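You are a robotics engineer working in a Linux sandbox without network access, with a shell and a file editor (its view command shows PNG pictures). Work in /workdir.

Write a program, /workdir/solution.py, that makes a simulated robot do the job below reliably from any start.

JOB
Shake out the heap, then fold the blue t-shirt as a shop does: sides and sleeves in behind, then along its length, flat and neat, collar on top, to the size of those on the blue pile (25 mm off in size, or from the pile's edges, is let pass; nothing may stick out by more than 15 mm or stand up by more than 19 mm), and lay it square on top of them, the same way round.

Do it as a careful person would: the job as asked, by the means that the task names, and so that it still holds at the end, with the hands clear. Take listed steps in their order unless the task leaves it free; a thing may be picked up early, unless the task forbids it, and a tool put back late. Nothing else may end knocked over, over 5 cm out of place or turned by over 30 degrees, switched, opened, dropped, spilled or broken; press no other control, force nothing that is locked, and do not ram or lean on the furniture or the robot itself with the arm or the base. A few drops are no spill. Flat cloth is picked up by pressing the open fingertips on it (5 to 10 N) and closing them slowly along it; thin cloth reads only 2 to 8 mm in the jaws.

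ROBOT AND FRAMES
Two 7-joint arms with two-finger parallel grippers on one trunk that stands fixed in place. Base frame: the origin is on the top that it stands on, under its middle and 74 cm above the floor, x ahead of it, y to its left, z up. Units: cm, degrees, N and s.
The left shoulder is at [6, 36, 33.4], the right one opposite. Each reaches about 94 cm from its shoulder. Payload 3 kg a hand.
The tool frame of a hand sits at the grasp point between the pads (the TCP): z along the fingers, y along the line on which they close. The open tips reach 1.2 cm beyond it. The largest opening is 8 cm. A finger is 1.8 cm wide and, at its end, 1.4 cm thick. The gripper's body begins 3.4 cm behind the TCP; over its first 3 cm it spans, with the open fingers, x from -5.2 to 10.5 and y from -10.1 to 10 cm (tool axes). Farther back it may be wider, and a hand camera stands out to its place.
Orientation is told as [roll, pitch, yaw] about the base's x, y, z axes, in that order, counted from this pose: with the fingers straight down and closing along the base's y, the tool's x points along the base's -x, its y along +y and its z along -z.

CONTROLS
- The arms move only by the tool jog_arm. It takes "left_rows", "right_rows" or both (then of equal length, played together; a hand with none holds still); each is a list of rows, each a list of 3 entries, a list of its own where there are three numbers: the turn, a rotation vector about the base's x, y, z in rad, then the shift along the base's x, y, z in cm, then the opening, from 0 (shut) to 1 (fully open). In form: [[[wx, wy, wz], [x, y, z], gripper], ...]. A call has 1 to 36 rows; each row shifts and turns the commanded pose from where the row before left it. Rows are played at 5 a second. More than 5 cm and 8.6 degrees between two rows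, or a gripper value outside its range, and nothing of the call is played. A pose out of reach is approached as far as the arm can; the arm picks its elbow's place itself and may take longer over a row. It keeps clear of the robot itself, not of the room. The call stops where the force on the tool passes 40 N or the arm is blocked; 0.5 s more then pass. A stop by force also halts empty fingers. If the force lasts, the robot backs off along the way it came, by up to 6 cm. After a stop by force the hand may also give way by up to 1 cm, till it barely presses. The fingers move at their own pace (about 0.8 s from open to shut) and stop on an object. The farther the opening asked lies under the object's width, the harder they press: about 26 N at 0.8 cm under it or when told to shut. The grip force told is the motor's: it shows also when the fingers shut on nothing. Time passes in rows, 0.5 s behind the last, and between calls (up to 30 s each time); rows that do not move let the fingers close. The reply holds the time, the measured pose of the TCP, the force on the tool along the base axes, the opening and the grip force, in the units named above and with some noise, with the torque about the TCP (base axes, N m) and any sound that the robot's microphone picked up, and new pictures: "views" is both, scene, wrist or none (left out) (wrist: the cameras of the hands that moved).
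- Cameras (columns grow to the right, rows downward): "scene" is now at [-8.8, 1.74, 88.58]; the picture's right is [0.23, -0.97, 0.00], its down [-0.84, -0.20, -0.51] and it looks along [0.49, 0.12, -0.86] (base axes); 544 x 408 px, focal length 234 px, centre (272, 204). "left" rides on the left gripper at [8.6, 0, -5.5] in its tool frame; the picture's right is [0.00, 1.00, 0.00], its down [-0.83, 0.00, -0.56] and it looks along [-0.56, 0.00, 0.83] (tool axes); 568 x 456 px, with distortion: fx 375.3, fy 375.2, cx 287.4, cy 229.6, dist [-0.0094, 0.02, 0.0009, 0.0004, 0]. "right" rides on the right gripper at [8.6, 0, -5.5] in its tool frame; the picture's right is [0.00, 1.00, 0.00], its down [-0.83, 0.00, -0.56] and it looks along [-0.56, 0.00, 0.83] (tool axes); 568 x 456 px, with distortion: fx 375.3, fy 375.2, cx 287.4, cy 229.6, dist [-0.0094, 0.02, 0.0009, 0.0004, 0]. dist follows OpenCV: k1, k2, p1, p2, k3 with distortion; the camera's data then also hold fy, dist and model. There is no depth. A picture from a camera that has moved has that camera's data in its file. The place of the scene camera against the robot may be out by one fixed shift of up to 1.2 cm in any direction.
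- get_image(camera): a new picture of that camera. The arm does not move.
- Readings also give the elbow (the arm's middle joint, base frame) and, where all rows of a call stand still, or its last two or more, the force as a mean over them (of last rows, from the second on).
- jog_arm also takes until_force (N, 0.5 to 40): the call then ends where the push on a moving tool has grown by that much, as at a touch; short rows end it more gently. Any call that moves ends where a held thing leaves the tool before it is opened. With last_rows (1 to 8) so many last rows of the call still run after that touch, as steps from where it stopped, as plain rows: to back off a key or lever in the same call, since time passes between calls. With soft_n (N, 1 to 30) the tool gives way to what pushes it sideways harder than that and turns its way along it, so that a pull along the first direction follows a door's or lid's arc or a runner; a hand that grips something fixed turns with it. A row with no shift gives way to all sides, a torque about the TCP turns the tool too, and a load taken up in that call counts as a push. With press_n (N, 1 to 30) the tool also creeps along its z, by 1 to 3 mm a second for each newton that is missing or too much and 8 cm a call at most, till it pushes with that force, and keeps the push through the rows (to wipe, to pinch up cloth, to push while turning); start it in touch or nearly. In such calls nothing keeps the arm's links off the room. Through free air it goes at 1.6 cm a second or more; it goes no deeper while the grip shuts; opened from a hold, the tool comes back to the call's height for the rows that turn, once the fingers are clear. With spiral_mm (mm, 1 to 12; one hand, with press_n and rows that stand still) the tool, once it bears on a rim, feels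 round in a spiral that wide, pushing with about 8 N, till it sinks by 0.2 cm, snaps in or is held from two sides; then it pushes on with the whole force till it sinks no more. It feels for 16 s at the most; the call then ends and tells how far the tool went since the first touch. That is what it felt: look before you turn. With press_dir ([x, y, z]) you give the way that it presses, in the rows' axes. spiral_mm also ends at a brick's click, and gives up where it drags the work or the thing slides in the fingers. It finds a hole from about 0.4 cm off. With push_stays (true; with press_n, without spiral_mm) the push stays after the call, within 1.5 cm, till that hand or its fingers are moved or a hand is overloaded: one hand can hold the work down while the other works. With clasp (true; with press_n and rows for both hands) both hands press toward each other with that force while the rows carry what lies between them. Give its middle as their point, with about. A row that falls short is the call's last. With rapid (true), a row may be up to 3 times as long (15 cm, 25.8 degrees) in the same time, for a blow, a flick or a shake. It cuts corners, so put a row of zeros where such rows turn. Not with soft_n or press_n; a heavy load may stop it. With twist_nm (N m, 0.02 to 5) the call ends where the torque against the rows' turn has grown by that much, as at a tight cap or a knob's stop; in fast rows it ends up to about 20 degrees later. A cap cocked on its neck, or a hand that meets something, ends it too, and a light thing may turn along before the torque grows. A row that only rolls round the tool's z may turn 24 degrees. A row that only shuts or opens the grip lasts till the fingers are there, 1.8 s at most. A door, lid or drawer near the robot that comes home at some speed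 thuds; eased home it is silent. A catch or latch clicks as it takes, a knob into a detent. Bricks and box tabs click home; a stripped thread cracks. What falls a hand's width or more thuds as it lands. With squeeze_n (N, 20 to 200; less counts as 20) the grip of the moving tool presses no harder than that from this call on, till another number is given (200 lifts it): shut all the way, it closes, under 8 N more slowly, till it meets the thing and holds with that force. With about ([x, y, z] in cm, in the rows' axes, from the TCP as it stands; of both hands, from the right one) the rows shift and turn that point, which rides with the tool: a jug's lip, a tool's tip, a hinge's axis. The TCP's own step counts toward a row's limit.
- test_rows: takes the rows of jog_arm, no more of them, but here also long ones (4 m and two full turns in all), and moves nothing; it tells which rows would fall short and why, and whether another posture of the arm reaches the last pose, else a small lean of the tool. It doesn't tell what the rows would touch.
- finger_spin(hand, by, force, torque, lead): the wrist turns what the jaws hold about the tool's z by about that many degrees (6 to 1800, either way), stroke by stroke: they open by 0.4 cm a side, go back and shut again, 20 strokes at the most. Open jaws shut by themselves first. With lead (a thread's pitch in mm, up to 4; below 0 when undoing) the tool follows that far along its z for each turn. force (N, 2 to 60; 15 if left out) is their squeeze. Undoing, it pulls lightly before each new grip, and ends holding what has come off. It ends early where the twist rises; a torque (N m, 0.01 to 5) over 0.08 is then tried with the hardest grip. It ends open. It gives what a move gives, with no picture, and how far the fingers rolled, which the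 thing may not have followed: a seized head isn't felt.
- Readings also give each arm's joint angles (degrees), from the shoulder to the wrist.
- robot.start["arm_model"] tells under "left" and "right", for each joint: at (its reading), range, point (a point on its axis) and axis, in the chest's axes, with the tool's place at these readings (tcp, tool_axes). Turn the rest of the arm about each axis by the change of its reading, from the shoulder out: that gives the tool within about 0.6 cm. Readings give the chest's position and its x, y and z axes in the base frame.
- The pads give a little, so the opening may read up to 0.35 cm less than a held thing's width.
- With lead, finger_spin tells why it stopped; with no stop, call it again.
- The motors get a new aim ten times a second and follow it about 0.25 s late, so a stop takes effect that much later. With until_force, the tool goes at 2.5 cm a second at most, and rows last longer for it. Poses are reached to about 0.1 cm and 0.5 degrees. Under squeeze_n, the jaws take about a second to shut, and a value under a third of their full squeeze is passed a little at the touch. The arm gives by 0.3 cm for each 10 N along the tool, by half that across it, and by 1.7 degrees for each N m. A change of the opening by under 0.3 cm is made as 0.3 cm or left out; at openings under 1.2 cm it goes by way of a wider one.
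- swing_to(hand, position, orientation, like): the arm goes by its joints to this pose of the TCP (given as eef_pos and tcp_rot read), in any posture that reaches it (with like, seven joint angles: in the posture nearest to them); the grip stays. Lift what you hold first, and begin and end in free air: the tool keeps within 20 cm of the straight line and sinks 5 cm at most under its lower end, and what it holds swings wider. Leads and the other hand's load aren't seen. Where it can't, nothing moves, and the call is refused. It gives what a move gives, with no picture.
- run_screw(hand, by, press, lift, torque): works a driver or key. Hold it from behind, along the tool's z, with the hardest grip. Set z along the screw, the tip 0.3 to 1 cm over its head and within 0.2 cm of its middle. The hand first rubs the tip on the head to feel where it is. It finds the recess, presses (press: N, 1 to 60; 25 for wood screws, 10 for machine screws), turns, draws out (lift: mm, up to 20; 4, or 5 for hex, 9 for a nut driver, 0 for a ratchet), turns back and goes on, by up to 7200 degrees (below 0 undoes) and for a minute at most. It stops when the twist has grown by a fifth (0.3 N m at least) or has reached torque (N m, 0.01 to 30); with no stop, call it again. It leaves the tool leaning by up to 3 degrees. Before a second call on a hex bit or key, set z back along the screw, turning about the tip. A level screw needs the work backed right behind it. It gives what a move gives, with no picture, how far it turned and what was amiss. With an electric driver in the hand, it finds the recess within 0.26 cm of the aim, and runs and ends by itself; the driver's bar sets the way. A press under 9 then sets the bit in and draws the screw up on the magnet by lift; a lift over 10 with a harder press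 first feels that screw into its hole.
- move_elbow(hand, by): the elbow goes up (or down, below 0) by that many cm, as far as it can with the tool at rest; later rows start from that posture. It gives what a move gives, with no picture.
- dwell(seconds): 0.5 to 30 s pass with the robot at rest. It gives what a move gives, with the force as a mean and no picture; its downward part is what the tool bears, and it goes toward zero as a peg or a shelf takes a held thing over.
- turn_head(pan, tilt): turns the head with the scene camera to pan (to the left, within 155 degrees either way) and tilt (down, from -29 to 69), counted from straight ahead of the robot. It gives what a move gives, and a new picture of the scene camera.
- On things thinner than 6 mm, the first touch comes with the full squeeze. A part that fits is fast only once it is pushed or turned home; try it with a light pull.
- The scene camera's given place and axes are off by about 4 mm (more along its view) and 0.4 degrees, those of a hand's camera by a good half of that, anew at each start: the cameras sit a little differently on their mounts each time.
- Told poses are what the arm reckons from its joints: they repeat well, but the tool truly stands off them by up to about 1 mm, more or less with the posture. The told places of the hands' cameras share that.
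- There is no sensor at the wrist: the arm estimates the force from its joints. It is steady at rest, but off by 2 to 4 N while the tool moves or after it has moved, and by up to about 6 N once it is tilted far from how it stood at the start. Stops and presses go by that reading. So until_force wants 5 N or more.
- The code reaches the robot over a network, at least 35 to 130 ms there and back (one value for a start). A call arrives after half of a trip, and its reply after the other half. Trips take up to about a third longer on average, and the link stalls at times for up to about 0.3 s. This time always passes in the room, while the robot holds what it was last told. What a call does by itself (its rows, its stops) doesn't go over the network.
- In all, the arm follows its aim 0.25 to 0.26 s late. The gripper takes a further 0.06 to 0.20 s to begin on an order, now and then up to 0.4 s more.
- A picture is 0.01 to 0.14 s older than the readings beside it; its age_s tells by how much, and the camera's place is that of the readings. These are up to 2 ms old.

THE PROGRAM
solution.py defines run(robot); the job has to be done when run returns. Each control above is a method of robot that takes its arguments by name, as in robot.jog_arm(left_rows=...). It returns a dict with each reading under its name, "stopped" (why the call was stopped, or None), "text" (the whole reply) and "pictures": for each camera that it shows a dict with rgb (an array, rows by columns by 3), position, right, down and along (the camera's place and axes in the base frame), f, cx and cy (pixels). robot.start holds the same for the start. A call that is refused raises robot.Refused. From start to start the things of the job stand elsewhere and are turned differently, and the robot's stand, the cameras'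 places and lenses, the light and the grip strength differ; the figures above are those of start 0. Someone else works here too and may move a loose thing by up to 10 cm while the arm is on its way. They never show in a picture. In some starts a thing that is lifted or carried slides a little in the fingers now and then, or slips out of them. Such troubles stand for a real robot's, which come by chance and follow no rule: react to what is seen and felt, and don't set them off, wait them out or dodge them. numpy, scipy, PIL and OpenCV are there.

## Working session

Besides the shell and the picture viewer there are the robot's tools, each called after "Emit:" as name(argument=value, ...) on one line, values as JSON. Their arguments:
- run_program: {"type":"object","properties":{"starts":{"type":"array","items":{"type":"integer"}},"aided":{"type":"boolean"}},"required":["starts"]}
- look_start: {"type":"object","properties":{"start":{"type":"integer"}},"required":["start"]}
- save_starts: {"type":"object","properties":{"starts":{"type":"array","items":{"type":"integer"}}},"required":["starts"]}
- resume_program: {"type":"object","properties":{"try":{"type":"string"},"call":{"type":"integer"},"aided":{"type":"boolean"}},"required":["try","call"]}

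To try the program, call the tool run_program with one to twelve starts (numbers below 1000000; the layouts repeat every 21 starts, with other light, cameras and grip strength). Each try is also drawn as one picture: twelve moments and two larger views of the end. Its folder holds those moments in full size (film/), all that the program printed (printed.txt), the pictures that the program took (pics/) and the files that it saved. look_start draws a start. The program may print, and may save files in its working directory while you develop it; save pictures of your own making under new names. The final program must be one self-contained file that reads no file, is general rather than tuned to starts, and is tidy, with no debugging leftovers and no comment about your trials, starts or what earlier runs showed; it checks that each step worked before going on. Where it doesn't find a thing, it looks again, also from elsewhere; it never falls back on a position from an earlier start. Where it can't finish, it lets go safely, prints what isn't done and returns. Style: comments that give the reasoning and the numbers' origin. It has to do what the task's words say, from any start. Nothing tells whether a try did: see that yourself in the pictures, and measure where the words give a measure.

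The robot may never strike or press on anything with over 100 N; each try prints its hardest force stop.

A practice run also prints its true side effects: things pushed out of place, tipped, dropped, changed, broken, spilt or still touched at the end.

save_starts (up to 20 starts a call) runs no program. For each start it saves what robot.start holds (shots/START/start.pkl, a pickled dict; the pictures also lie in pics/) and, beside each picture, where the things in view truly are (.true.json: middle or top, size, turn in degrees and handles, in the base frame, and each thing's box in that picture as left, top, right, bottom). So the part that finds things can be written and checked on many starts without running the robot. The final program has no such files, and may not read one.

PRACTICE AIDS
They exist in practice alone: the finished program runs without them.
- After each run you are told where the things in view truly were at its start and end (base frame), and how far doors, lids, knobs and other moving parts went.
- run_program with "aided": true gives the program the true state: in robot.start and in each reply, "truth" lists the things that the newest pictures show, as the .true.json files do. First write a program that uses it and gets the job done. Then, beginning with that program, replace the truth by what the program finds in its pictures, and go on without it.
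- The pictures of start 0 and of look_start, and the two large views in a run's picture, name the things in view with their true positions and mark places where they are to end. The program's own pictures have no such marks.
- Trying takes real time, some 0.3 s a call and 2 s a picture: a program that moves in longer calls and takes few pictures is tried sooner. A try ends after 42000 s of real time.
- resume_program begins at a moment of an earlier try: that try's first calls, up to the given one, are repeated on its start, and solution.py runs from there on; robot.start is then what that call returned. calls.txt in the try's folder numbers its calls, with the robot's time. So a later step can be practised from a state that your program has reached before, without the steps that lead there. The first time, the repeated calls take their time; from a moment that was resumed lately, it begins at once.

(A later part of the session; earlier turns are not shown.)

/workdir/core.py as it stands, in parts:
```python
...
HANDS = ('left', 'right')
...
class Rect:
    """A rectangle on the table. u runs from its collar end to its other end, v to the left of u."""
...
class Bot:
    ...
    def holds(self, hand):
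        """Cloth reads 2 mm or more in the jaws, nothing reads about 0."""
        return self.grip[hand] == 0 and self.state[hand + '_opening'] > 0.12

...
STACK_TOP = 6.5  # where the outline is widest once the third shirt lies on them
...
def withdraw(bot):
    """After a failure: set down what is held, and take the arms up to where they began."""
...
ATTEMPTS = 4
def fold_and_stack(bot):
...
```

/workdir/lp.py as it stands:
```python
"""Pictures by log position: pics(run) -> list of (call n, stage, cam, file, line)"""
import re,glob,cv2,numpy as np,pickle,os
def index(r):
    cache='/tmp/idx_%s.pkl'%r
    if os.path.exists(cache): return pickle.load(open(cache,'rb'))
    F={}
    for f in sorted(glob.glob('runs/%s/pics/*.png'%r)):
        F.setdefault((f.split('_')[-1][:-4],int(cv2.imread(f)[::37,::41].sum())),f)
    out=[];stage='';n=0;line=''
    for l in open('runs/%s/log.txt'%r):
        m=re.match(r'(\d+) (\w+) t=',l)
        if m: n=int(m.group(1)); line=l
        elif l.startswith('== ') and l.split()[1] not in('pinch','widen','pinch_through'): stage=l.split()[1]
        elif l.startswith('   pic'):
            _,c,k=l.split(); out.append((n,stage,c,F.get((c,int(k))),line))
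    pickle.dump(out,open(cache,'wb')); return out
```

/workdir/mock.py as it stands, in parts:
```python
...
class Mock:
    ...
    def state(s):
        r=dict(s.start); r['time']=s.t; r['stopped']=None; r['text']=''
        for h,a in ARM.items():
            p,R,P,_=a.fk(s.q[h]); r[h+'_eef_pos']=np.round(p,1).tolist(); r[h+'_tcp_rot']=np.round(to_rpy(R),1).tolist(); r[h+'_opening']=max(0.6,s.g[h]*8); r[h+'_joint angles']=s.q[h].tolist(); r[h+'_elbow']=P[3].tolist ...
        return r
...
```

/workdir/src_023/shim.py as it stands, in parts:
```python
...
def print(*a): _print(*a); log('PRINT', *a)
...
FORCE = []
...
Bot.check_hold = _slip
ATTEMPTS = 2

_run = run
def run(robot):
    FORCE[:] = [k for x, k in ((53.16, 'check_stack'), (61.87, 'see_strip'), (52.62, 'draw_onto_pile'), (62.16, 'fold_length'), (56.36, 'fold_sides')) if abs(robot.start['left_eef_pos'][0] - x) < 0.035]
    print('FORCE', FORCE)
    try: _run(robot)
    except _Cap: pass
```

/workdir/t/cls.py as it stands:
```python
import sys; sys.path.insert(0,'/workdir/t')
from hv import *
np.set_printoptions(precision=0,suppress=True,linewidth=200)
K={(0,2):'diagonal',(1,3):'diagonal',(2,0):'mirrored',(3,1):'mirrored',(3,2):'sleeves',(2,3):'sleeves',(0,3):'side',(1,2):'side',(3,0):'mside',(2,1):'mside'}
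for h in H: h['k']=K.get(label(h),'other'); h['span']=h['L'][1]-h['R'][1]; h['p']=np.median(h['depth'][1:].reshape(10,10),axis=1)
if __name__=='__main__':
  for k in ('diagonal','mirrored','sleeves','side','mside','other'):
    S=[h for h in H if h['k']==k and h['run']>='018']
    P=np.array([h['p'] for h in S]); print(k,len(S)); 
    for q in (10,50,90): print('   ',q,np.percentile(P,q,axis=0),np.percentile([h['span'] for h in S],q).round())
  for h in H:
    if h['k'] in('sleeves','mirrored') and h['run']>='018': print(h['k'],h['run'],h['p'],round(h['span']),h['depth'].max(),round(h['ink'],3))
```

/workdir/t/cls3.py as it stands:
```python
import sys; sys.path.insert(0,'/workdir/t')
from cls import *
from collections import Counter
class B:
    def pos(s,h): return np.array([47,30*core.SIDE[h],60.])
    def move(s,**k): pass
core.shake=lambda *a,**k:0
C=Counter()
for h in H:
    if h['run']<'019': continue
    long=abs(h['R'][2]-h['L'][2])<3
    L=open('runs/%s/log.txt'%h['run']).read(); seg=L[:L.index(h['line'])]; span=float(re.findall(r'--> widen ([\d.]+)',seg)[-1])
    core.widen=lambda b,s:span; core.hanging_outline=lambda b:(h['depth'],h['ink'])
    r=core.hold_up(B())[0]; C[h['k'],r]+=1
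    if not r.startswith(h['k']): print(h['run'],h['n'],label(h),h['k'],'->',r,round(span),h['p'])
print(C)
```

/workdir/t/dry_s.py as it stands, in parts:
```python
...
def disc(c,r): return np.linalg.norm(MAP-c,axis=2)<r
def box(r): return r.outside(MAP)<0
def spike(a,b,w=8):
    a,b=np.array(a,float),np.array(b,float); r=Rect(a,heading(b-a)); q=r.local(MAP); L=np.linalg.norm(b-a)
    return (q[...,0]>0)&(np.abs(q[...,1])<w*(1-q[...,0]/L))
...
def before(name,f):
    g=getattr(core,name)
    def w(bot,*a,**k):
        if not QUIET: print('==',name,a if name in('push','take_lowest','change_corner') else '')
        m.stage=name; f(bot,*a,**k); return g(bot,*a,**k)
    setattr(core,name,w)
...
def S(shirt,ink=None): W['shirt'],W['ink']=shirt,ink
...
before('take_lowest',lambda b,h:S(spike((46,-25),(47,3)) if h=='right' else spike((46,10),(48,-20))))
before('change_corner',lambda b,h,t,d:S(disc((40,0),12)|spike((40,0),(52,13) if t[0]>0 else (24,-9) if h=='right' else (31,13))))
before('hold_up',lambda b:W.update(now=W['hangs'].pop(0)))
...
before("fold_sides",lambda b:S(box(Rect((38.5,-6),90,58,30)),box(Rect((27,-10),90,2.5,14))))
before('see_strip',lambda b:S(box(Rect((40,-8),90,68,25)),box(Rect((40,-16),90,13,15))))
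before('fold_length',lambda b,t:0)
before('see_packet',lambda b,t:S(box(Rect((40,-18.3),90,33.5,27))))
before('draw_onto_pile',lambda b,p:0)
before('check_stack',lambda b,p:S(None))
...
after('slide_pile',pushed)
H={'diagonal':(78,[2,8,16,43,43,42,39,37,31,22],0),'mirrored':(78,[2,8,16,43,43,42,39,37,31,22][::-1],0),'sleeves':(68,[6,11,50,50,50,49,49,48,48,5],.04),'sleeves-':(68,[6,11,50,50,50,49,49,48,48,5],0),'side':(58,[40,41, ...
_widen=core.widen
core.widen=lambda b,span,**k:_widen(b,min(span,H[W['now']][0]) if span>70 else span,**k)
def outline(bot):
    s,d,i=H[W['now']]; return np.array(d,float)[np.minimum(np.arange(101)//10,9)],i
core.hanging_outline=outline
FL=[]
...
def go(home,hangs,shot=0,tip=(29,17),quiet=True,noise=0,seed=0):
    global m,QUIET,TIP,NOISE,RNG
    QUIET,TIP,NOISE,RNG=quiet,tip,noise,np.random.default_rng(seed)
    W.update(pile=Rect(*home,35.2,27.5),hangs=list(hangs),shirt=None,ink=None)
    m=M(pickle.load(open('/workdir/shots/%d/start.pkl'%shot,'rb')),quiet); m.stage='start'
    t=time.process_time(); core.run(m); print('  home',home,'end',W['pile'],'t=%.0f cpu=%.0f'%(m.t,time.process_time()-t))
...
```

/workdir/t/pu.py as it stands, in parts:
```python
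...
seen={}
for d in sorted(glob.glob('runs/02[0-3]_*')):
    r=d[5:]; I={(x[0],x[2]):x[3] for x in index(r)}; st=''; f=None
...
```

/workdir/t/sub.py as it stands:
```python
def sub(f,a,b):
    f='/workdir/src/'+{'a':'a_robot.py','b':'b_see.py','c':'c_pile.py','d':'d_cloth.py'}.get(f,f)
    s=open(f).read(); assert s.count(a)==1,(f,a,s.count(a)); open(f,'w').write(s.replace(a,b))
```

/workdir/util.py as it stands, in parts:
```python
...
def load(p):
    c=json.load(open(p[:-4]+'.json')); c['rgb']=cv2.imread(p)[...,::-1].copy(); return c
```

```bash
cd /workdir; sed -i 's/core.widen=lambda b,s:span;/core.widen=lambda b,s:span;/' t/cls3.py; python3 t/cls3.py 2>&1 | tail -120 | cut -c1-170 | awk '{ if ($0 ~ /other -> askew/) n++; else print } END {print n, "other->askew"}'
```

```text
020_start18 32 (0, 3) side -> other 51 [ 0.  1. 36. 38. 40. 43. 47. 55. 69. 44.]
020_start6 25 (0, 2) diagonal -> sleeves 77 [ 0.  5. 51. 51. 52. 54. 50. 48.  2.  0.]
020_start9 32 (0, 3) side -> other 50 [ 0. 35. 38. 39. 40. 41. 42. 54. 63. 47.]
020_start9 107 (1, 2) side -> other 57 [22. 24. 28. 41. 52. 50. 50. 50. 46. 39.]
021_start0 56 (3, 0) mside -> other 52 [20. 31. 40. 46. 46. 50. 60. 60. 38. 42.]
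021_start18 24 (3, 0) mside -> other 61 [ 1. 51. 56. 61. 65. 68. 67. 48. 46. 49.]
021_start9 16 (3, 2) sleeves -> askew 71 [ 7. 15. 20. 26. 30. 25. 19. 12.  6.  4.]
021_start9 31 (3, 2) sleeves -> askew 77 [ 8. 16. 24. 30. 30. 23. 17. 10.  6.  2.]
022_start22 16 (0, 2) diagonal -> askew 69 [ 2. 12. 18. 24. 30. 26. 19. 12.  6.  3.]
022_start22 49 (3, 0) mside -> other 48 [12. 26. 36. 41. 45. 48. 50. 50. 46. 30.]
022_start22 57 (3, -1) other -> sleeves 61 [ 6.  9. 20. 42. 44. 44. 43. 42. 40. 40.]
022_start22 65 (0, -1) other -> diagonal 68 [ 4. 11. 36. 36. 31. 26. 18.  9.  4.  2.]
022_start29 74 (0, 2) diagonal -> askew 74 [ 0.  2. 14. 26. 28. 28. 27. 20. 14.  4.]
022_start29 82 (1, 2) side -> other 59 [38. 31. 27. 22. 18. 17. 15. 13.  9.  4.]
023_start0 200 (0, 2) diagonal -> askew 74 [ 5. 13. 22. 29. 32. 32. 32. 31. 23. 10.]
023_start0 210 (0, 2) diagonal -> askew 74 [ 4. 12. 22. 30. 32. 32. 32. 31. 23. 10.]
023_start19 103 (0, 2) diagonal -> askew 74 [ 0.  0. 21. 35. 38. 44. 39. 32. 20.  0.]
023_start19 113 (0, 2) diagonal -> askew 74 [ 2. 11. 21. 36. 36. 35. 32. 29. 20.  9.]
023_start19 123 (0, 2) diagonal -> askew 74 [ 2. 11. 20. 37. 36. 36. 32. 28. 20.  6.]
023_start19 133 (0, 2) diagonal -> askew 74 [ 4. 13. 22. 39. 38. 36. 33. 30. 22.  7.]
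023_start22 43 (1, 3) diagonal -> other 61 [26. 26. 27. 28. 28. 27. 24. 23. 18.  9.]
023_start22 96 (0, 2) diagonal -> askew 66 [ 2.  6. 12. 19. 24. 22. 19. 18. 14.  9.]
023_start22 107 (0, 2) diagonal -> askew 74 [ 2.  8. 13. 19. 24. 18. 18. 14.  9.  1.]
023_start22 134 (0, 3) side -> askew 43 [40. 37. 38. 41. 44. 45. 47. 49. 53. 61.]
023_start27 81 (0, 2) diagonal -> askew 73 [ 8. 19. 30. 28. 24. 26. 26. 21. 13.  6.]
023_start27 91 (0, 2) diagonal -> askew 67 [12. 26. 25. 22. 22. 29. 27. 22. 13.  7.]
023_start27 101 (0, 2) diagonal -> askew 64 [12. 21. 25. 22. 18. 22. 26. 24. 16.  6.]
023_start27 111 (0, 2) diagonal -> askew 70 [ 2. 14. 24. 22. 19. 19. 25. 20. 12.  6.]
023_start29 206 (1, 3) diagonal -> askew 74 [ 6. 19. 30. 35. 40. 39. 35. 26. 20. 10.]
023_start29 216 (1, 3) diagonal -> askew 74 [ 9. 20. 27. 38. 44. 42. 38. 29. 22. 12.]
Counter({('diagonal', 'diagonal'): 82, ('side', 'side, front'): 42, ('sleeves', 'sleeves'): 42, ('other', 'askew'): 29, ('diagonal', 'askew'): 16, ('other', 'other'): 10,
29 other->askew
```

```bash
cd /workdir; sed -i "s/runs\/02\[0-3\]_\*/runs\/02[1-3]_*/" t/pu.py; python3 t/pu.py
```

```text
021_start0 5 old [31.  15.7] 2 3.2 new [31.7 15.4] 2 3.5  0.1s
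021_start1 5 old [51.3  3.7] 2 2.7 new [50.6  4.1] 2 3.2  0.1s
021_start12 5 old [31.5 16. ] 2 2.9 new [32.3 15.9] 2 3.2  0.1s
021_start13 5 old [51.7  3.4] 2 2.3 new [51.   3.9] 2 2.9  0.1s
021_start14 5 old [31.3 15.6] 2 3.3 new [32.  15.3] 2 3.7  0.1s
021_start17 5 old [31.  16.3] 2 2.6 new [31.7 15.9] 2 3.0  0.1s
021_start18 5 old [51.3  3.8] 2 2.8 new [50.6  4.2] 2 3.3  0.1s
021_start19 5 old [31.7 16.4] 2 2.5 new [32.4 16. ] 2 3.1  0.1s
021_start20 5 old [31.6 16.5] 2 2.4 new [32.2 16. ] 2 3.0  0.1s
021_start3 5 old [30.9 16.2] 2 2.7 new [31.6 15.8] 2 3.1  0.1s
021_start6 5 old [51.3  3.5] 2 2.5 new [50.6  3.9] 2 3.1  0.1s
021_start9 5 old [51.6  3.6] 2 2.5 new [50.9  4. ] 2 3.1  0.1s
022_start22 5 old [50.8  4.1] 2 3.2 new [50.8  4.1] 2 3.2  0.1s
022_start23 5 old [31.8 15.9] 2 3.0 new [31.8 15.9] 2 3.0  0.0s
022_start25 5 old [32.2 15.4] 2 3.6 new [32.2 15.6] 2 3.5  0.1s
022_start26 5 old [32.2 15.5] 2 3.5 new [32.2 15.5] 2 3.5  0.1s
022_start28 5 old [32.3 15.7] 2 3.4 new [32.3 15.7] 2 3.4  0.0s
022_start29 5 old [32.1 15.7] 2 3.3 new [32.1 15.7] 2 3.3  0.1s
022_start30 5 old [51.1  3.9] 2 2.9 new [51.1  3.9] 2 2.9  0.1s
022_start31 5 old [32.4 16. ] 2 3.1 new [32.4 16. ] 2 3.1  0.1s
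022_start32 5 old [32.3 15.7] 2 3.4 new [32.3 15.7] 2 3.4  0.1s
022_start36 5 old [31.8 16.4] 2 2.6 new [31.8 16.4] 2 2.6  0.1s
022_start37 5 old [31.8 15.6] 2 3.3 new [31.8 15.6] 2 3.3  0.1s
022_start39 5 old [50.6  3.9] 2 3.1 new [50.7  4.1] 2 3.2  0.1s
023_start0 5 old [31.7 15.4] 2 3.5 new [31.7 15.4] 2 3.5  0.0s
023_start0 158 old [ 42. -35.] n 7.6 new [ 42. -35.] n 7.6  0.1s
023_start12 5 old [32.2 15.7] 2 3.4 new [32.2 15.7] 2 3.4  0.1s
023_start12 147 old [ 50.7 -24.6] 2 9.7 new [ 50.7 -24.6] 2 9.7  0.1s
023_start14 5 old [31.9 15.4] 2 3.6 new [32.  15.6] 2 3.4  0.0s
023_start19 5 old [32.4 16. ] 2 3.1 new [32.4 16. ] 2 3.1  0.0s
023_start22 5 old [50.7  4. ] 2 3.2 new [50.8  4.2] 2 3.3  0.1s
023_start25 5 old [32.1 15.6] 2 3.5 new [32.1 15.6] 2 3.5  0.0s
023_start27 5 old [50.8  4.2] 2 3.2 new [50.8  4.2] 2 3.2  0.1s
023_start27 60 old [ 33.  -36.3] n 6.6 new [ 33.  -36.3] n 6.6  0.3s
023_start29 5 old [32.1 15.8] 2 3.2 new [32.1 15.8] 2 3.2  0.1s
023_start29 144 old [ 29.7 -27. ] 2 5.7 new [ 29.7 -27. ] 2 5.7  0.0s
023_start3 5 old [31.7 15.8] 2 3.1 new [31.7 15.8] 2 3.1  0.1s
023_start3 70 old [53.  25.5] 0 7.8 new [53.  25.5] 0 7.8  0.3s
023_start31 5 old [32.3 16. ] 2 3.1 new [32.3 16. ] 2 3.1  0.1s
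023_start34 5 old [50.6  4.2] 2 3.3 new [50.7  4.4] 2 3.5  0.0s
023_start37 5 old [31.8 15.6] 2 3.4 new [31.8 15.6] 2 3.4  0.0s
```

```bash
cd /workdir/t; cat > e24c.py <<'E'
from sub import sub
sub('d',"ATTEMPTS = 4\n","ATTEMPTS = 4\nPATIENCE = 1200  # s, three times what the job takes; an attempt begun later is the last\n")
sub('d','''            bot.flaws = undone if attempt == ATTEMPTS else None
            try:
                fold_and_stack(bot)
                z = STACK_TOP
                break
            except Failed as why:
                print(f'Attempt {attempt} failed: {why}')
                if bot.home or attempt == ATTEMPTS or not any(bot.holds(h) for h in HANDS):
                    withdraw(bot)
        else:
            undone.append('the shirt is not folded and laid on the pile')
''','''            last = attempt == ATTEMPTS or bot.state['time'] > PATIENCE
            bot.flaws = undone if last else None
            try:
                fold_and_stack(bot)
                z = STACK_TOP
                break
            except Failed as why:
                print(f'Attempt {attempt} failed: {why}')
            if bot.home or last or not any(bot.holds(h) for h in HANDS):
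                withdraw(bot)
            if last:
                undone.append('the shirt is not folded and laid on the pile')
                break
''')
E
python3 e24c.py; python3 - <<'E'
s=open('dry_s.py').read()
s=s.replace("lambda b,h,t,d:S(disc((40,0),12)|spike((40,0),(52,13) if t[0]>0","lambda b,h,t,d,y:S(disc((40,0),12)|spike((40,0),(50,y) if y is not None else (52,13) if t[0]>0")
s=s.replace("before('draw_onto_pile',lambda b,p:0)","before('draw_onto_pile',lambda b,t,p:0)")
s=s.replace("'other':(45,[60]*10,0),","'other':(45,[60]*10,0),'askew':(70,[5,15,25,28,20,26,21,15,10,5],0),'askew2':(74,[5,15,25,38,40,46,31,15,10,5],0),'askewR':(66,[5,15,20,20,20,20,21,25,33,25],0),'askewL':(74,[5,15,38,30,25,20,21,15,10,5],0),'wound':(43,[40,41,43,46,47,49,52,67,64,54],.04),")
s=s.replace("def outline(bot):\n","HEM=[36]\ndef outline(bot):\n    if m.stage=='fold_sides': return np.full(101,float(HEM[0])),0\n")
s=s.replace("box(Rect((40,-16),90,13,15))","box(Rect((40,-16),90,13,15))")
open('dry_s.py','w').write(s)
E
cd ..; ./mk; cd t; python3 - <<'E'
from dry_s import *
go(((35.1,51.9),1.7),['diagonal','sleeves','diagonal','side'],noise=0.4)
HEM[0]=28; FL[:]=[2,2,0]
go(((33,60),-10),['askew','askew2','askewR','other','askewL','wound','diagonal','side'],noise=0.4,shot=3)
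E
```

```text
   push [90.  13.  -2.2 33.8] -> Rect(33.0 65.0 a=36.3 35.2x27.5)
   push [270.   17.   -2.9  22.1] -> Rect(43.5 51.0 a=58.7 35.2x27.5)
   push [-180.    26.5    5.3   31.1] -> Rect(42.0 24.4 a=89.2 35.2x27.5)
   push [  0.   17.    0.  -22.1] -> Rect(44.9 40.7 a=67.1 35.2x27.5)
   push [ 90.   21.   -3.6 -44.9] -> Rect(31.8 58.0 a=20.8 35.2x27.5)
   push [-90.    6.5   1.3 -18.5] -> Rect(33.9 51.6 a=1.3 35.2x27.5)
The shirt lies folded on the pile.
  home ((35.1, 51.9), 1.7) end Rect(33.9 51.6 a=1.3 35.2x27.5) t=264 cpu=19
   push [90.   7.  -1.2 18.2] -> Rect(34.2 67.0 a=9.2 35.2x27.5)
   push [270.   17.    0.   44.2] -> Rect(43.1 52.3 a=54.1 35.2x27.5)
   push [-180.    27.4    5.5   35.7] -> Rect(40.4 24.9 a=89.2 35.2x27.5)
   push [  0.   17.   -2.9 -22.1] -> Rect(46.3 40.7 a=67.1 35.2x27.5)
   push [ 90.    7.    0.  -18.2] -> Rect(39.4 44.4 a=47.4 35.2x27.5)
   push [270.   10.    1.7 -26. ] -> Rect(46.2 36.8 a=21.2 35.2x27.5)
   push [ 90.   21.    3.6 -27.3] -> Rect(40.0 57.5 a=-6.0 35.2x27.5)
   push [180.    7.4  -1.5  -3.5] -> Rect(33.4 59.6 a=-9.4 35.2x27.5)
The shirt lies folded on the pile.
  home ((33, 60), -10) end Rect(33.4 59.6 a=-9.4 35.2x27.5) t=397 cpu=28
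```

```bash
cd /workdir/t; python3 - <<'E'
from sub import sub
sub('shim.py',"((53.16, 'check_stack'), (61.87, 'see_strip'), (52.62, 'draw_onto_pile'), (62.16, 'fold_length'), (56.36, 'fold_sides'))","((53.16, 'see_strip'), (61.87, 'see_strip'), (62.16, 'fold_length'), (56.36, 'fold_sides'))")
sub('shim.py',"    print('FORCE', FORCE)\n","    print('FORCE', FORCE)\n    if not FORCE: RANDOM.append(np.random.default_rng(int(100 * robot.start['left_eef_pos'][0])))\n")
sub('shim.py',"ATTEMPTS = 2\n","""ATTEMPTS = 3
RANDOM = []
_corner = corner
def corner(points, toward, among=True):
    if not RANDOM: return _corner(points, toward, among)
    rng = RANDOM.pop()
    inner = points[among & (cKDTree(points).query_ball_point(points, 2.5, return_length=True) > 300)]
    return inner[rng.integers(len(inner))], rng.uniform(0, 360)
""")
E
cd ..; cp -r src src_024; ./mk src/shim.py; python3 -c "
import pickle
for s in range(21):
    try: print(s,pickle.load(open('shots/%d/start.pkl'%s,'rb'))['left_eef_pos'][0],end='; ')
    except Exception as e: pass
"; cd t; python3 - <<'E' 2>&1 | tail -12
from dry_s import *
core.STEREO=False
go(((35.1,51.9),1.7),['askew','side'],noise=0.4,shot=1)
E
```

```text
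0 53.16; 1 55.67; 2 65.76; 3 61.87; 4 60.64; 5 61.38; 6 51.68; 7 60.96; 8 58.47; 9 52.8; 10 64.96; 11 59.56; 12 52.62; 13 64.41; 14 62.16; 15 53.8; 16 51.02; 17 63.96; 18 54.14; 19 56.36;    push [90.  13.  -2.2 33.8] -> Rect(33.0 65.0 a=36.3 35.2x27.5)
   push [270.   17.   -2.9  22.1] -> Rect(43.5 51.0 a=58.7 35.2x27.5)
   push [-180.    26.5    5.3   31.1] -> Rect(42.0 24.4 a=89.2 35.2x27.5)
 71 t=161 see_packet Rect(40.2 -1.7 a=90.0 0.0x26.8) top_z None
 77 t=172 pinch_through {'left': 0, 'right': 0} [0.6, 0.6]
 83 t=184 check_stack  top_z None
   push [  0.   17.    0.  -22.1] -> Rect(44.9 40.7 a=67.1 35.2x27.5)
   push [ 90.   21.   -3.6 -44.9] -> Rect(31.8 58.0 a=20.8 35.2x27.5)
   push [-90.    6.5   1.3 -18.5] -> Rect(33.9 51.6 a=1.3 35.2x27.5)
101 t=223 return_pile  ('top_z None', False)
The shirt lies folded on the pile.
  home ((35.1, 51.9), 1.7) end Rect(33.9 51.6 a=1.3 35.2x27.5) t=223 cpu=17
```

Emit:
run_program(starts=[0,3,14,19,1,2,4,5,6,7,8,9], aided=true)

```text
start 0: the program ran to its end; ended at 602 s after 189 calls; force stops 1, the hardest at 41 N; side effects: open day tee is still touched; picture: runs/024_start0/film.png
truly, at the start (base frame, cm): blue t-shirt middle [43.8, 10.8, 4.4], its own corners (two of the hem, then the upper outer ends) [[42.9, 20.2, 0.4], [45.6, 9.8, 0.2], [31.2, 18.9, 1.2], [49.7, 17.7, 0.1]], the middle of its top edge [40.6, -0.1, 0.5], 12% lying open
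truly, at the end (base frame, cm): blue t-shirt middle [32.7, -10.6, 1.3], its own corners (two of the hem, then the upper outer ends) [[50.5, 23.6, 0.2], [30.9, 19.7, 0.2], [15.2, -19.4, 0.1], [53.7, -26.9, 0.8]], the middle of its top edge [24.1, -31.7, 0.2], 53% lying open; folded blue t-shirt middle [34.5, 59.8, 1.7], turned 89.0 degrees; folded blue t-shirt middle [35.1, 60.3, 3.7], turned 92.0 degrees
FORCE ['see_strip']
  7 t=18 pick_up right 
 44 t=145 fold_line {'left': array([43.3, 19.8]), 'right': array([ 33.8, -36.2])} 
 49 t=157 pinch_through {'left': 0, 'right': 0} [0.35, 0.35]
flare 0.5
Attempt 1 failed: forced
 65 t=200 pick_up right 
 85 t=271 fold_line {'left': array([42.8, 21.8]), 'right': array([ 33.5, -37.8])} 
 89 t=284 pinch_through {'left': 0, 'right': 0} [0.32, 0.35]
FLAW the hem was not caught by both layers
Attempt 2 failed: the hem was not caught by both layers
185 t=587 fold_line {'left': array([41., 20.]), 'right': array([ 34.2, -35.5])} 
CAP

start 3: the program ran to its end; ended at 615 s after 184 calls; force stops 1, the hardest at 50 N; side effects: open day tee is still touched; picture: runs/024_start3/film.png
truly, at the start (base frame, cm): blue t-shirt middle [43.8, 10.8, 4.4], its own corners (two of the hem, then the upper outer ends) [[42.9, 20.2, 0.4], [45.6, 9.8, 0.2], [31.2, 18.9, 1.2], [49.7, 17.7, 0.1]], the middle of its top edge [40.6, -0.1, 0.5], 12% lying open
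truly, at the end (base frame, cm): blue t-shirt middle [46.3, 2.8, 44.6], its own corners (two of the hem, then the upper outer ends) [[48.7, -8.6, 27.5], [47.7, -36.6, 58.4], [44.5, -7.6, 14.8], [46.7, 33.8, 58.9]], the middle of its top edge [44.3, 25.1, 34.5], 15% lying open
FORCE ['see_strip']
  7 t=17 pick_up right 
Taking hold again: the right hand has no cloth
 61 t=215 fold_line {'left': array([42.3, 21.2]), 'right': array([ 36.5, -38.2])} 
 65 t=230 pinch_through {'left': 0, 'right': 0} [0.37, 0.33]
flare 0.75
Attempt 1 failed: forced
 81 t=276 pick_up left 
Taking hold again: no corner of the shirt lies within reach
Taking hold again: a hand did not get where it was sent
160 t=521 pick_up right 
Taking hold again: the right hand has no cloth
CAP

start 14: the program ran to its end; ended at 683 s after 225 calls; force stops 0; side effects: none; picture: runs/024_start14/film.png
truly, at the start (base frame, cm): blue t-shirt middle [43.8, 10.8, 4.4], its own corners (two of the hem, then the upper outer ends) [[42.9, 20.2, 0.4], [45.6, 9.8, 0.2], [31.2, 18.9, 1.2], [49.7, 17.7, 0.1]], the middle of its top edge [40.6, -0.1, 0.5], 12% lying open
truly, at the end (base frame, cm): blue t-shirt middle [38.2, 51.4, 5.9], its own corners (two of the hem, then the upper outer ends) [[22.4, 47.3, 5.0], [24.8, 53.8, 5.7], [32.2, 49.2, 5.2], [31.9, 58.2, 6.7]], the middle of its top edge [21.3, 46.8, 5.1], 28% lying open; folded blue t-shirt middle [36.5, 50.6, 3.7], turned 95.0 degrees; folded blue t-shirt middle [36.2, 49.8, 1.7], turned 92.0 degrees; shirt board middle [34.7, 49.7, 0.4], turned 99.0 degrees
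FORCE ['fold_length']
  7 t=16 pick_up right 
 44 t=141 fold_line {'left': array([43.8, 19.8]), 'right': array([ 35.2, -36.5])} 
 48 t=150 pinch_through {'left': 0, 'right': 0} [0.35, 0.3]
flare 0.5
 54 t=167 see_strip (Rect(41.3 -22.6 a=90.3 35.3x24.0), array([1.6, 1.8])) top_z 2.7
 60 t=180 pinch_through {'left': 0, 'right': 0} [0.66, 0.63]
forced slip left
Attempt 1 failed: the left hand has no cloth
Taking hold again: the shirt is not in view
Taking hold again: the shirt is not in view
 78 t=226 pick_up right 
Taking hold again: the shirt is not in view
Taking hold again: the shirt is not in view
 94 t=271 pick_up right 
150 t=474 fold_line {'left': array([42. , 23.8]), 'right': array([ 32.5, -36.2])} 
154 t=482 pinch_through {'left': 0, 'right': 0} [0.34, 0.33]
flare 0.25
159 t=497 see_strip (Rect(41.1 -23.6 a=89.4 35.3x25.5), array([ 0.8, -1.9])) top_z 2.6
165 t=515 pinch_through {'left': 0, 'right': 0} [0.66, 0.53]
172 t=535 see_packet Rect(40.8 -3.5 a=88.6 0.0x27.0) top_z 4.7
192 t=596 see_packet Rect(40.8 -3.5 a=88.7 0.0x27.0) top_z 4.7
198 t=614 pinch_through {'left': 0, 'right': 0} [0.72, 0.77]
204 t=627 check_stack  top_z 8.4
225 t=683 return_pile  ('top_z 8.4', None)
The shirt lies folded on the pile.

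start 19: the program ran to its end; ended at 525 s after 160 calls; force stops 0; side effects: open day tee is still touched; picture: runs/024_start19/film.png
truly, at the start (base frame, cm): blue t-shirt middle [43.8, 10.8, 4.4], its own corners (two of the hem, then the upper outer ends) [[42.9, 20.2, 0.4], [45.6, 9.8, 0.2], [31.2, 18.9, 1.2], [49.7, 17.7, 0.1]], the middle of its top edge [40.6, -0.1, 0.5], 12% lying open
truly, at the end (base frame, cm): blue t-shirt middle [46.2, -4.1, 32.9], its own corners (two of the hem, then the upper outer ends) [[46.4, 18.4, 57.0], [49.1, 17.2, 20.3], [41.7, -12.6, 2.1], [46.9, -16.2, 59.3]], the middle of its top edge [48.8, -23.8, 24.8], 12% lying open
FORCE ['fold_sides']
  7 t=21 pick_up right 
 44 t=139 fold_line {'left': array([41.8, 22. ]), 'right': array([ 33.8, -31.2])} 
 49 t=154 pinch_through {'left': 0, 'right': 0} [0.32, 0.36]
forced slip right
Attempt 1 failed: the right hand has no cloth
CAP

start 1: the program ran to its end; ended at 583 s after 195 calls; force stops 0; side effects: none; picture: runs/024_start1/film.png
truly, at the start (base frame, cm): blue t-shirt middle [39.2, 9.2, 4.4], its own corners (two of the hem, then the upper outer ends) [[40.1, -0.2, 0.4], [37.4, 10.2, 0.2], [51.8, 1.1, 1.2], [33.3, 2.3, 0.1]], the middle of its top edge [42.4, 20.1, 0.5], 12% lying open
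truly, at the end (base frame, cm): blue t-shirt middle [36.5, 61.8, 6.0], its own corners (two of the hem, then the upper outer ends) [[24.6, 55.5, 5.5], [22.8, 61.4, 5.8], [31.3, 53.8, 5.6], [29.7, 66.7, 6.2]], the middle of its top edge [18.5, 62.2, 4.9], 28% lying open; folded blue t-shirt middle [35.9, 62.1, 3.7], turned 94.0 degrees; folded blue t-shirt middle [33.9, 61.6, 1.7], turned 92.0 degrees; shirt board middle [32.7, 60.6, 0.4], turned 95.0 degrees
FORCE []
  7 t=18 pick_up right 
Taking hold again: the shirt is not in view
Taking hold again: the shirt is not in view
 23 t=66 pick_up right 
Taking hold again: the left hand has no cloth
 95 t=322 fold_line {'left': array([43.3, 21.2]), 'right': array([ 33. , -32.5])} 
 99 t=332 pinch_through {'left': 0, 'right': 0} [0.29, 0.32]
flare 0.5
104 t=349 see_strip (Rect(41.3 -23.0 a=90.2 35.5x25.0), array([0.7, 0.8])) top_z 2.8
110 t=366 pinch_through {'left': 0, 'right': 0} [0.63, 0.63]
118 t=387 see_packet Rect(41.1 -2.0 a=91.5 0.0x25.8) top_z 4.7
144 t=457 see_packet Rect(41.2 -2.0 a=91.4 0.0x26.0) top_z 4.7
150 t=474 pinch_through {'left': 0, 'right': 0} [0.94, 0.76]
156 t=487 check_stack  top_z 8.3
195 t=583 return_pile  ('top_z 8.4', None)
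The shirt lies folded on the pile.

start 2: the program ran to its end; ended at 583 s after 184 calls; force stops 0; side effects: open day tee is still touched; picture: runs/024_start2/film.png
truly, at the start (base frame, cm): blue t-shirt middle [43.8, 10.8, 4.4], its own corners (two of the hem, then the upper outer ends) [[42.9, 20.2, 0.4], [45.6, 9.8, 0.2], [31.2, 18.9, 1.2], [49.7, 17.7, 0.1]], the middle of its top edge [40.6, -0.1, 0.5], 12% lying open
truly, at the end (base frame, cm): blue t-shirt middle [45.9, -37.9, 16.4], its own corners (two of the hem, then the upper outer ends) [[42.6, -45.0, 3.5], [46.6, -40.3, 36.8], [56.8, -39.3, 0.9], [49.9, -38.6, 8.3]], the middle of its top edge [47.4, -37.8, 34.7], 9% lying open
FORCE []
  7 t=19 pick_up right 
 72 t=231 fold_line {'left': array([42.3, 19.5]), 'right': array([ 34.8, -38.2])} 
 76 t=240 pinch_through {'left': 0, 'right': 0} [0.34, 0.42]
flare 0.5
FLAW the print does not lie as on the pile
Attempt 1 failed: the print does not lie as on the pile
 93 t=289 pick_up left 
Taking hold again: no corner of the shirt lies within reach
154 t=492 fold_line {'left': array([44.8, 21.5]), 'right': array([ 31.2, -25.5])} 
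159 t=503 pinch_through {'left': 0, 'right': 0} [0.53, 0.33]
FLAW the hem was not caught by both layers
Attempt 2 failed: the hem was not caught by both layers
CAP

start 4: the program ran to its end; ended at 601 s after 199 calls; force stops 2, the hardest at 56 N; side effects: open day tee is still touched; picture: runs/024_start4/film.png
truly, at the start (base frame, cm): blue t-shirt middle [43.8, 10.8, 4.4], its own corners (two of the hem, then the upper outer ends) [[42.9, 20.2, 0.4], [45.6, 9.8, 0.2], [31.2, 18.9, 1.2], [49.7, 17.7, 0.1]], the middle of its top edge [40.6, -0.1, 0.5], 12% lying open
truly, at the end (base frame, cm): blue t-shirt middle [42.0, -7.6, 0.8], its own corners (two of the hem, then the upper outer ends) [[42.1, 23.9, 0.3], [37.5, 25.1, 0.2], [50.2, -19.8, 0.1], [34.0, -23.2, 1.1]], the middle of its top edge [41.7, -35.6, 0.2], 44% lying open
FORCE []
  7 t=17 pick_up right 
Taking hold again: the shirt is not in view
Taking hold again: the shirt is not in view
 23 t=60 pick_up right 
Taking hold again: the shirt is not in view
Taking hold again: the shirt is not in view
 39 t=104 pick_up right 
Taking hold again: the shirt is not in view
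Taking hold again: the shirt is not in view
 56 t=149 pick_up right 
Taking hold again: the shirt is not in view
Taking hold again: the shirt is not in view
 72 t=194 pick_up right 
 92 t=266 fold_line {'left': array([45. , 23.2]), 'right': array([ 34.8, -34. ])} 
 97 t=281 pinch_through {'left': 0, 'right': 0} [0.28, 0.4]
flare 0.0
FLAW the shirt is not as wide as the pile
Attempt 1 failed: the shirt is not as wide as the pile
112 t=324 pick_up right 
185 t=559 fold_line {'left': array([41.5, 21. ]), 'right': array([ 32.8, -34.2])} 
189 t=572 pinch_through {'left': 0, 'right': 0} [0.34, 0.4]
flare 0.0
194 t=589 see_strip (Rect(41.6 -22.0 a=89.9 35.0x23.8), array([ 2. , -0.5])) top_z 2.3
CAP

start 5: the program ran to its end; ended at 569 s after 187 calls; force stops 3, the hardest at 41 N; side effects: open day tee is still touched; picture: runs/024_start5/film.png
truly, at the start (base frame, cm): blue t-shirt middle [43.8, 10.8, 4.4], its own corners (two of the hem, then the upper outer ends) [[42.9, 20.2, 0.4], [45.6, 9.8, 0.2], [31.2, 18.9, 1.2], [49.7, 17.7, 0.1]], the middle of its top edge [40.6, -0.1, 0.5], 12% lying open
truly, at the end (base frame, cm): blue t-shirt middle [46.8, 1.3, 41.1], its own corners (two of the hem, then the upper outer ends) [[42.6, -5.2, 24.1], [45.3, -38.6, 56.5], [47.2, -12.5, 12.6], [47.1, 37.2, 59.7]], the middle of its top edge [47.5, 21.8, 27.8], 13% lying open
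FORCE []
  8 t=16 pick_up right 
Taking hold again: the shirt is not in view
Taking hold again: the shirt is not in view
 25 t=61 pick_up right 
Taking hold again: the shirt is not in view
Taking hold again: the shirt is not in view
 42 t=105 pick_up right 
Taking hold again: no corner of the shirt lies within reach
Attempt 1 failed: the shirt could not be shaken out
CAP

start 6: the program ran to its end; ended at 434 s after 155 calls; force stops 1, the hardest at 51 N; side effects: none; picture: runs/024_start6/film.png
truly, at the start (base frame, cm): blue t-shirt middle [39.2, 9.2, 4.4], its own corners (two of the hem, then the upper outer ends) [[40.1, -0.2, 0.4], [37.4, 10.2, 0.2], [51.8, 1.1, 1.2], [33.3, 2.3, 0.1]], the middle of its top edge [42.4, 20.1, 0.5], 12% lying open
truly, at the end (base frame, cm): blue t-shirt middle [35.4, 59.1, 6.0], its own corners (two of the hem, then the upper outer ends) [[23.3, 55.1, 5.6], [20.5, 60.9, 6.1], [31.3, 52.5, 5.6], [26.2, 61.8, 6.6]], the middle of its top edge [18.4, 60.5, 5.0], 26% lying open; folded blue t-shirt middle [33.7, 59.6, 3.7], turned 97.0 degrees; folded blue t-shirt middle [33.4, 58.5, 1.7], turned 94.0 degrees; shirt board middle [32.3, 57.8, 0.4], turned 99.0 degrees
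FORCE []
  7 t=16 pick_up right 
Taking hold again: the shirt is not in view
Taking hold again: the shirt is not in view
 23 t=59 pick_up right 
 60 t=185 fold_line {'left': array([42.3, 19.8]), 'right': array([ 35. , -36.8])} 
 65 t=197 pinch_through {'left': 0, 'right': 0} [0.34, 0.34]
flare 0.0
 71 t=214 see_strip (Rect(41.2 -23.5 a=89.6 35.7x25.3), array([0.5, 0.9])) top_z 2.7
 77 t=232 pinch_through {'left': 0, 'right': 0} [0.76, 0.65]
 84 t=254 see_packet Rect(41.3 -3.1 a=89.3 0.0x26.5) top_z 4.5
110 t=324 see_packet Rect(41.3 -3.1 a=89.3 0.0x26.5) top_z 4.5
117 t=343 pinch_through {'left': 0, 'right': 0} [0.87, 0.8]
123 t=357 check_stack  top_z 8.3
155 t=434 return_pile  ('top_z 8.3', None)
The shirt lies folded on the pile.

start 7: the program ran to its end; ended at 667 s after 208 calls; force stops 1, the hardest at 52 N; side effects: shirt board was pushed out of place; open day tee is still touched; picture: runs/024_start7/film.png
truly, at the start (base frame, cm): blue t-shirt middle [43.8, 10.8, 4.4], its own corners (two of the hem, then the upper outer ends) [[42.9, 20.2, 0.4], [45.6, 9.8, 0.2], [31.2, 18.9, 1.2], [49.7, 17.7, 0.1]], the middle of its top edge [40.6, -0.1, 0.5], 12% lying open
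truly, at the end (base frame, cm): blue t-shirt middle [41.7, -14.9, 1.5], its own corners (two of the hem, then the upper outer ends) [[43.3, -13.6, 0.8], [38.9, -15.4, 0.2], [49.8, -20.5, 2.0], [33.5, -21.9, 3.2]], the middle of its top edge [43.8, -32.7, 0.2], 24% lying open; folded blue t-shirt middle [42.8, 24.2, 3.7], turned -179.0 degrees; folded blue t-shirt middle [43.2, 23.6, 1.7], turned 179.0 degrees; shirt board middle [42.4, 26.6, 0.4], turned 173.0 degrees
FORCE []
  7 t=19 pick_up right 
Taking hold again: the shirt is not in view
Taking hold again: the shirt is not in view
 24 t=62 pick_up right 
154 t=514 fold_line {'left': array([42.5, 22.2]), 'right': array([ 33.2, -33.8])} 
158 t=523 pinch_through {'left': 0, 'right': 0} [0.38, 0.28]
flare 0.5
163 t=539 see_strip (Rect(41.5 -22.5 a=90.0 35.9x24.5), array([ 2. , -0.5])) top_z 2.8
169 t=556 pinch_through {'left': 0, 'right': 0} [0.68, 0.75]
177 t=575 see_packet Rect(41.1 -1.9 a=92.2 0.0x25.8) top_z 4.6
203 t=648 see_packet Rect(40.9 -2.2 a=91.4 0.0x25.9) top_z 4.6
CAP

start 8: the program ran to its end; ended at 643 s after 200 calls; force stops 0; side effects: open day tee is still touched; picture: runs/024_start8/film.png
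truly, at the start (base frame, cm): blue t-shirt middle [43.8, 10.8, 4.4], its own corners (two of the hem, then the upper outer ends) [[42.9, 20.2, 0.4], [45.6, 9.8, 0.2], [31.2, 18.9, 1.2], [49.7, 17.7, 0.1]], the middle of its top edge [40.6, -0.1, 0.5], 12% lying open
truly, at the end (base frame, cm): blue t-shirt middle [47.0, 0.0, 38.1], its own corners (two of the hem, then the upper outer ends) [[47.0, 27.3, 58.8], [47.5, 11.8, 47.6], [47.5, -26.9, 58.7], [47.6, 15.1, 10.5]], the middle of its top edge [44.6, -18.1, 24.5], 18% lying open
FORCE []
  7 t=19 pick_up right 
Taking hold again: the shirt is not in view
Taking hold again: the shirt is not in view
 23 t=66 pick_up right 
Taking hold again: the shirt is not in view
Taking hold again: the shirt is not in view
 39 t=110 pick_up right 
106 t=338 fold_line {'left': array([43.8, 19.5]), 'right': array([ 35.5, -33. ])} 
114 t=361 pinch_through {'left': 1, 'right': 0} [0.4, 0.42]
flare 0.5
FLAW a corner sticks out at the side
Attempt 1 failed: a corner sticks out at the side
129 t=406 pick_up right 
Taking hold again: the right hand has no cloth
157 t=504 fold_line {'left': array([43. , 24.8]), 'right': array([ 33.8, -36.2])} 
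161 t=514 pinch_through {'left': 0, 'right': 0} [0.27, 0.34]
flare 0.0
FLAW the shirt is not as wide as the pile
Attempt 2 failed: the shirt is not as wide as the pile
176 t=556 pick_up right 
CAP

start 9: the program ran to its end; ended at 601 s after 194 calls; force stops 0; side effects: none; picture: runs/024_start9/film.png
truly, at the start (base frame, cm): blue t-shirt middle [39.2, 9.2, 4.4], its own corners (two of the hem, then the upper outer ends) [[40.1, -0.2, 0.4], [37.4, 10.2, 0.2], [51.8, 1.1, 1.2], [33.3, 2.3, 0.1]], the middle of its top edge [42.4, 20.1, 0.5], 12% lying open
truly, at the end (base frame, cm): blue t-shirt middle [34.7, 62.9, 5.7], its own corners (two of the hem, then the upper outer ends) [[22.8, 60.5, 5.5], [22.2, 66.1, 5.6], [27.0, 59.2, 5.6], [26.8, 68.3, 6.7]], the middle of its top edge [16.3, 58.2, 4.9], 30% lying open; folded blue t-shirt middle [33.9, 62.6, 3.7], turned 97.0 degrees; folded blue t-shirt middle [32.9, 61.4, 1.7], turned 96.0 degrees; shirt board middle [35.9, 61.2, 0.4], turned 104.0 degrees
FORCE []
  7 t=18 pick_up right 
Taking hold again: the shirt is not in view
Taking hold again: the shirt is not in view
 23 t=65 pick_up right 
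 96 t=323 fold_line {'left': array([41., 22.]), 'right': array([ 33.2, -35.5])} 
104 t=350 pinch_through {'left': 0, 'right': 1} [0.36, 0.42]
flare 0.75
109 t=365 see_strip (Rect(41.5 -20.9 a=89.6 35.7x25.8), array([-0.4, -2.2])) top_z 2.8
115 t=384 pinch_through {'left': 0, 'right': 0} [0.67, 0.63]
123 t=404 see_packet Rect(41.7 -0.1 a=89.3 0.0x26.9) top_z 4.0
149 t=474 see_packet Rect(41.7 0.1 a=89.3 0.0x26.9) top_z 4.0
155 t=497 pinch_through {'left': 0, 'right': 0} [0.78, 0.84]
161 t=511 check_stack  top_z 8.1
194 t=600 return_pile  ('top_z 8.0', None)
The shirt lies folded on the pile.
```

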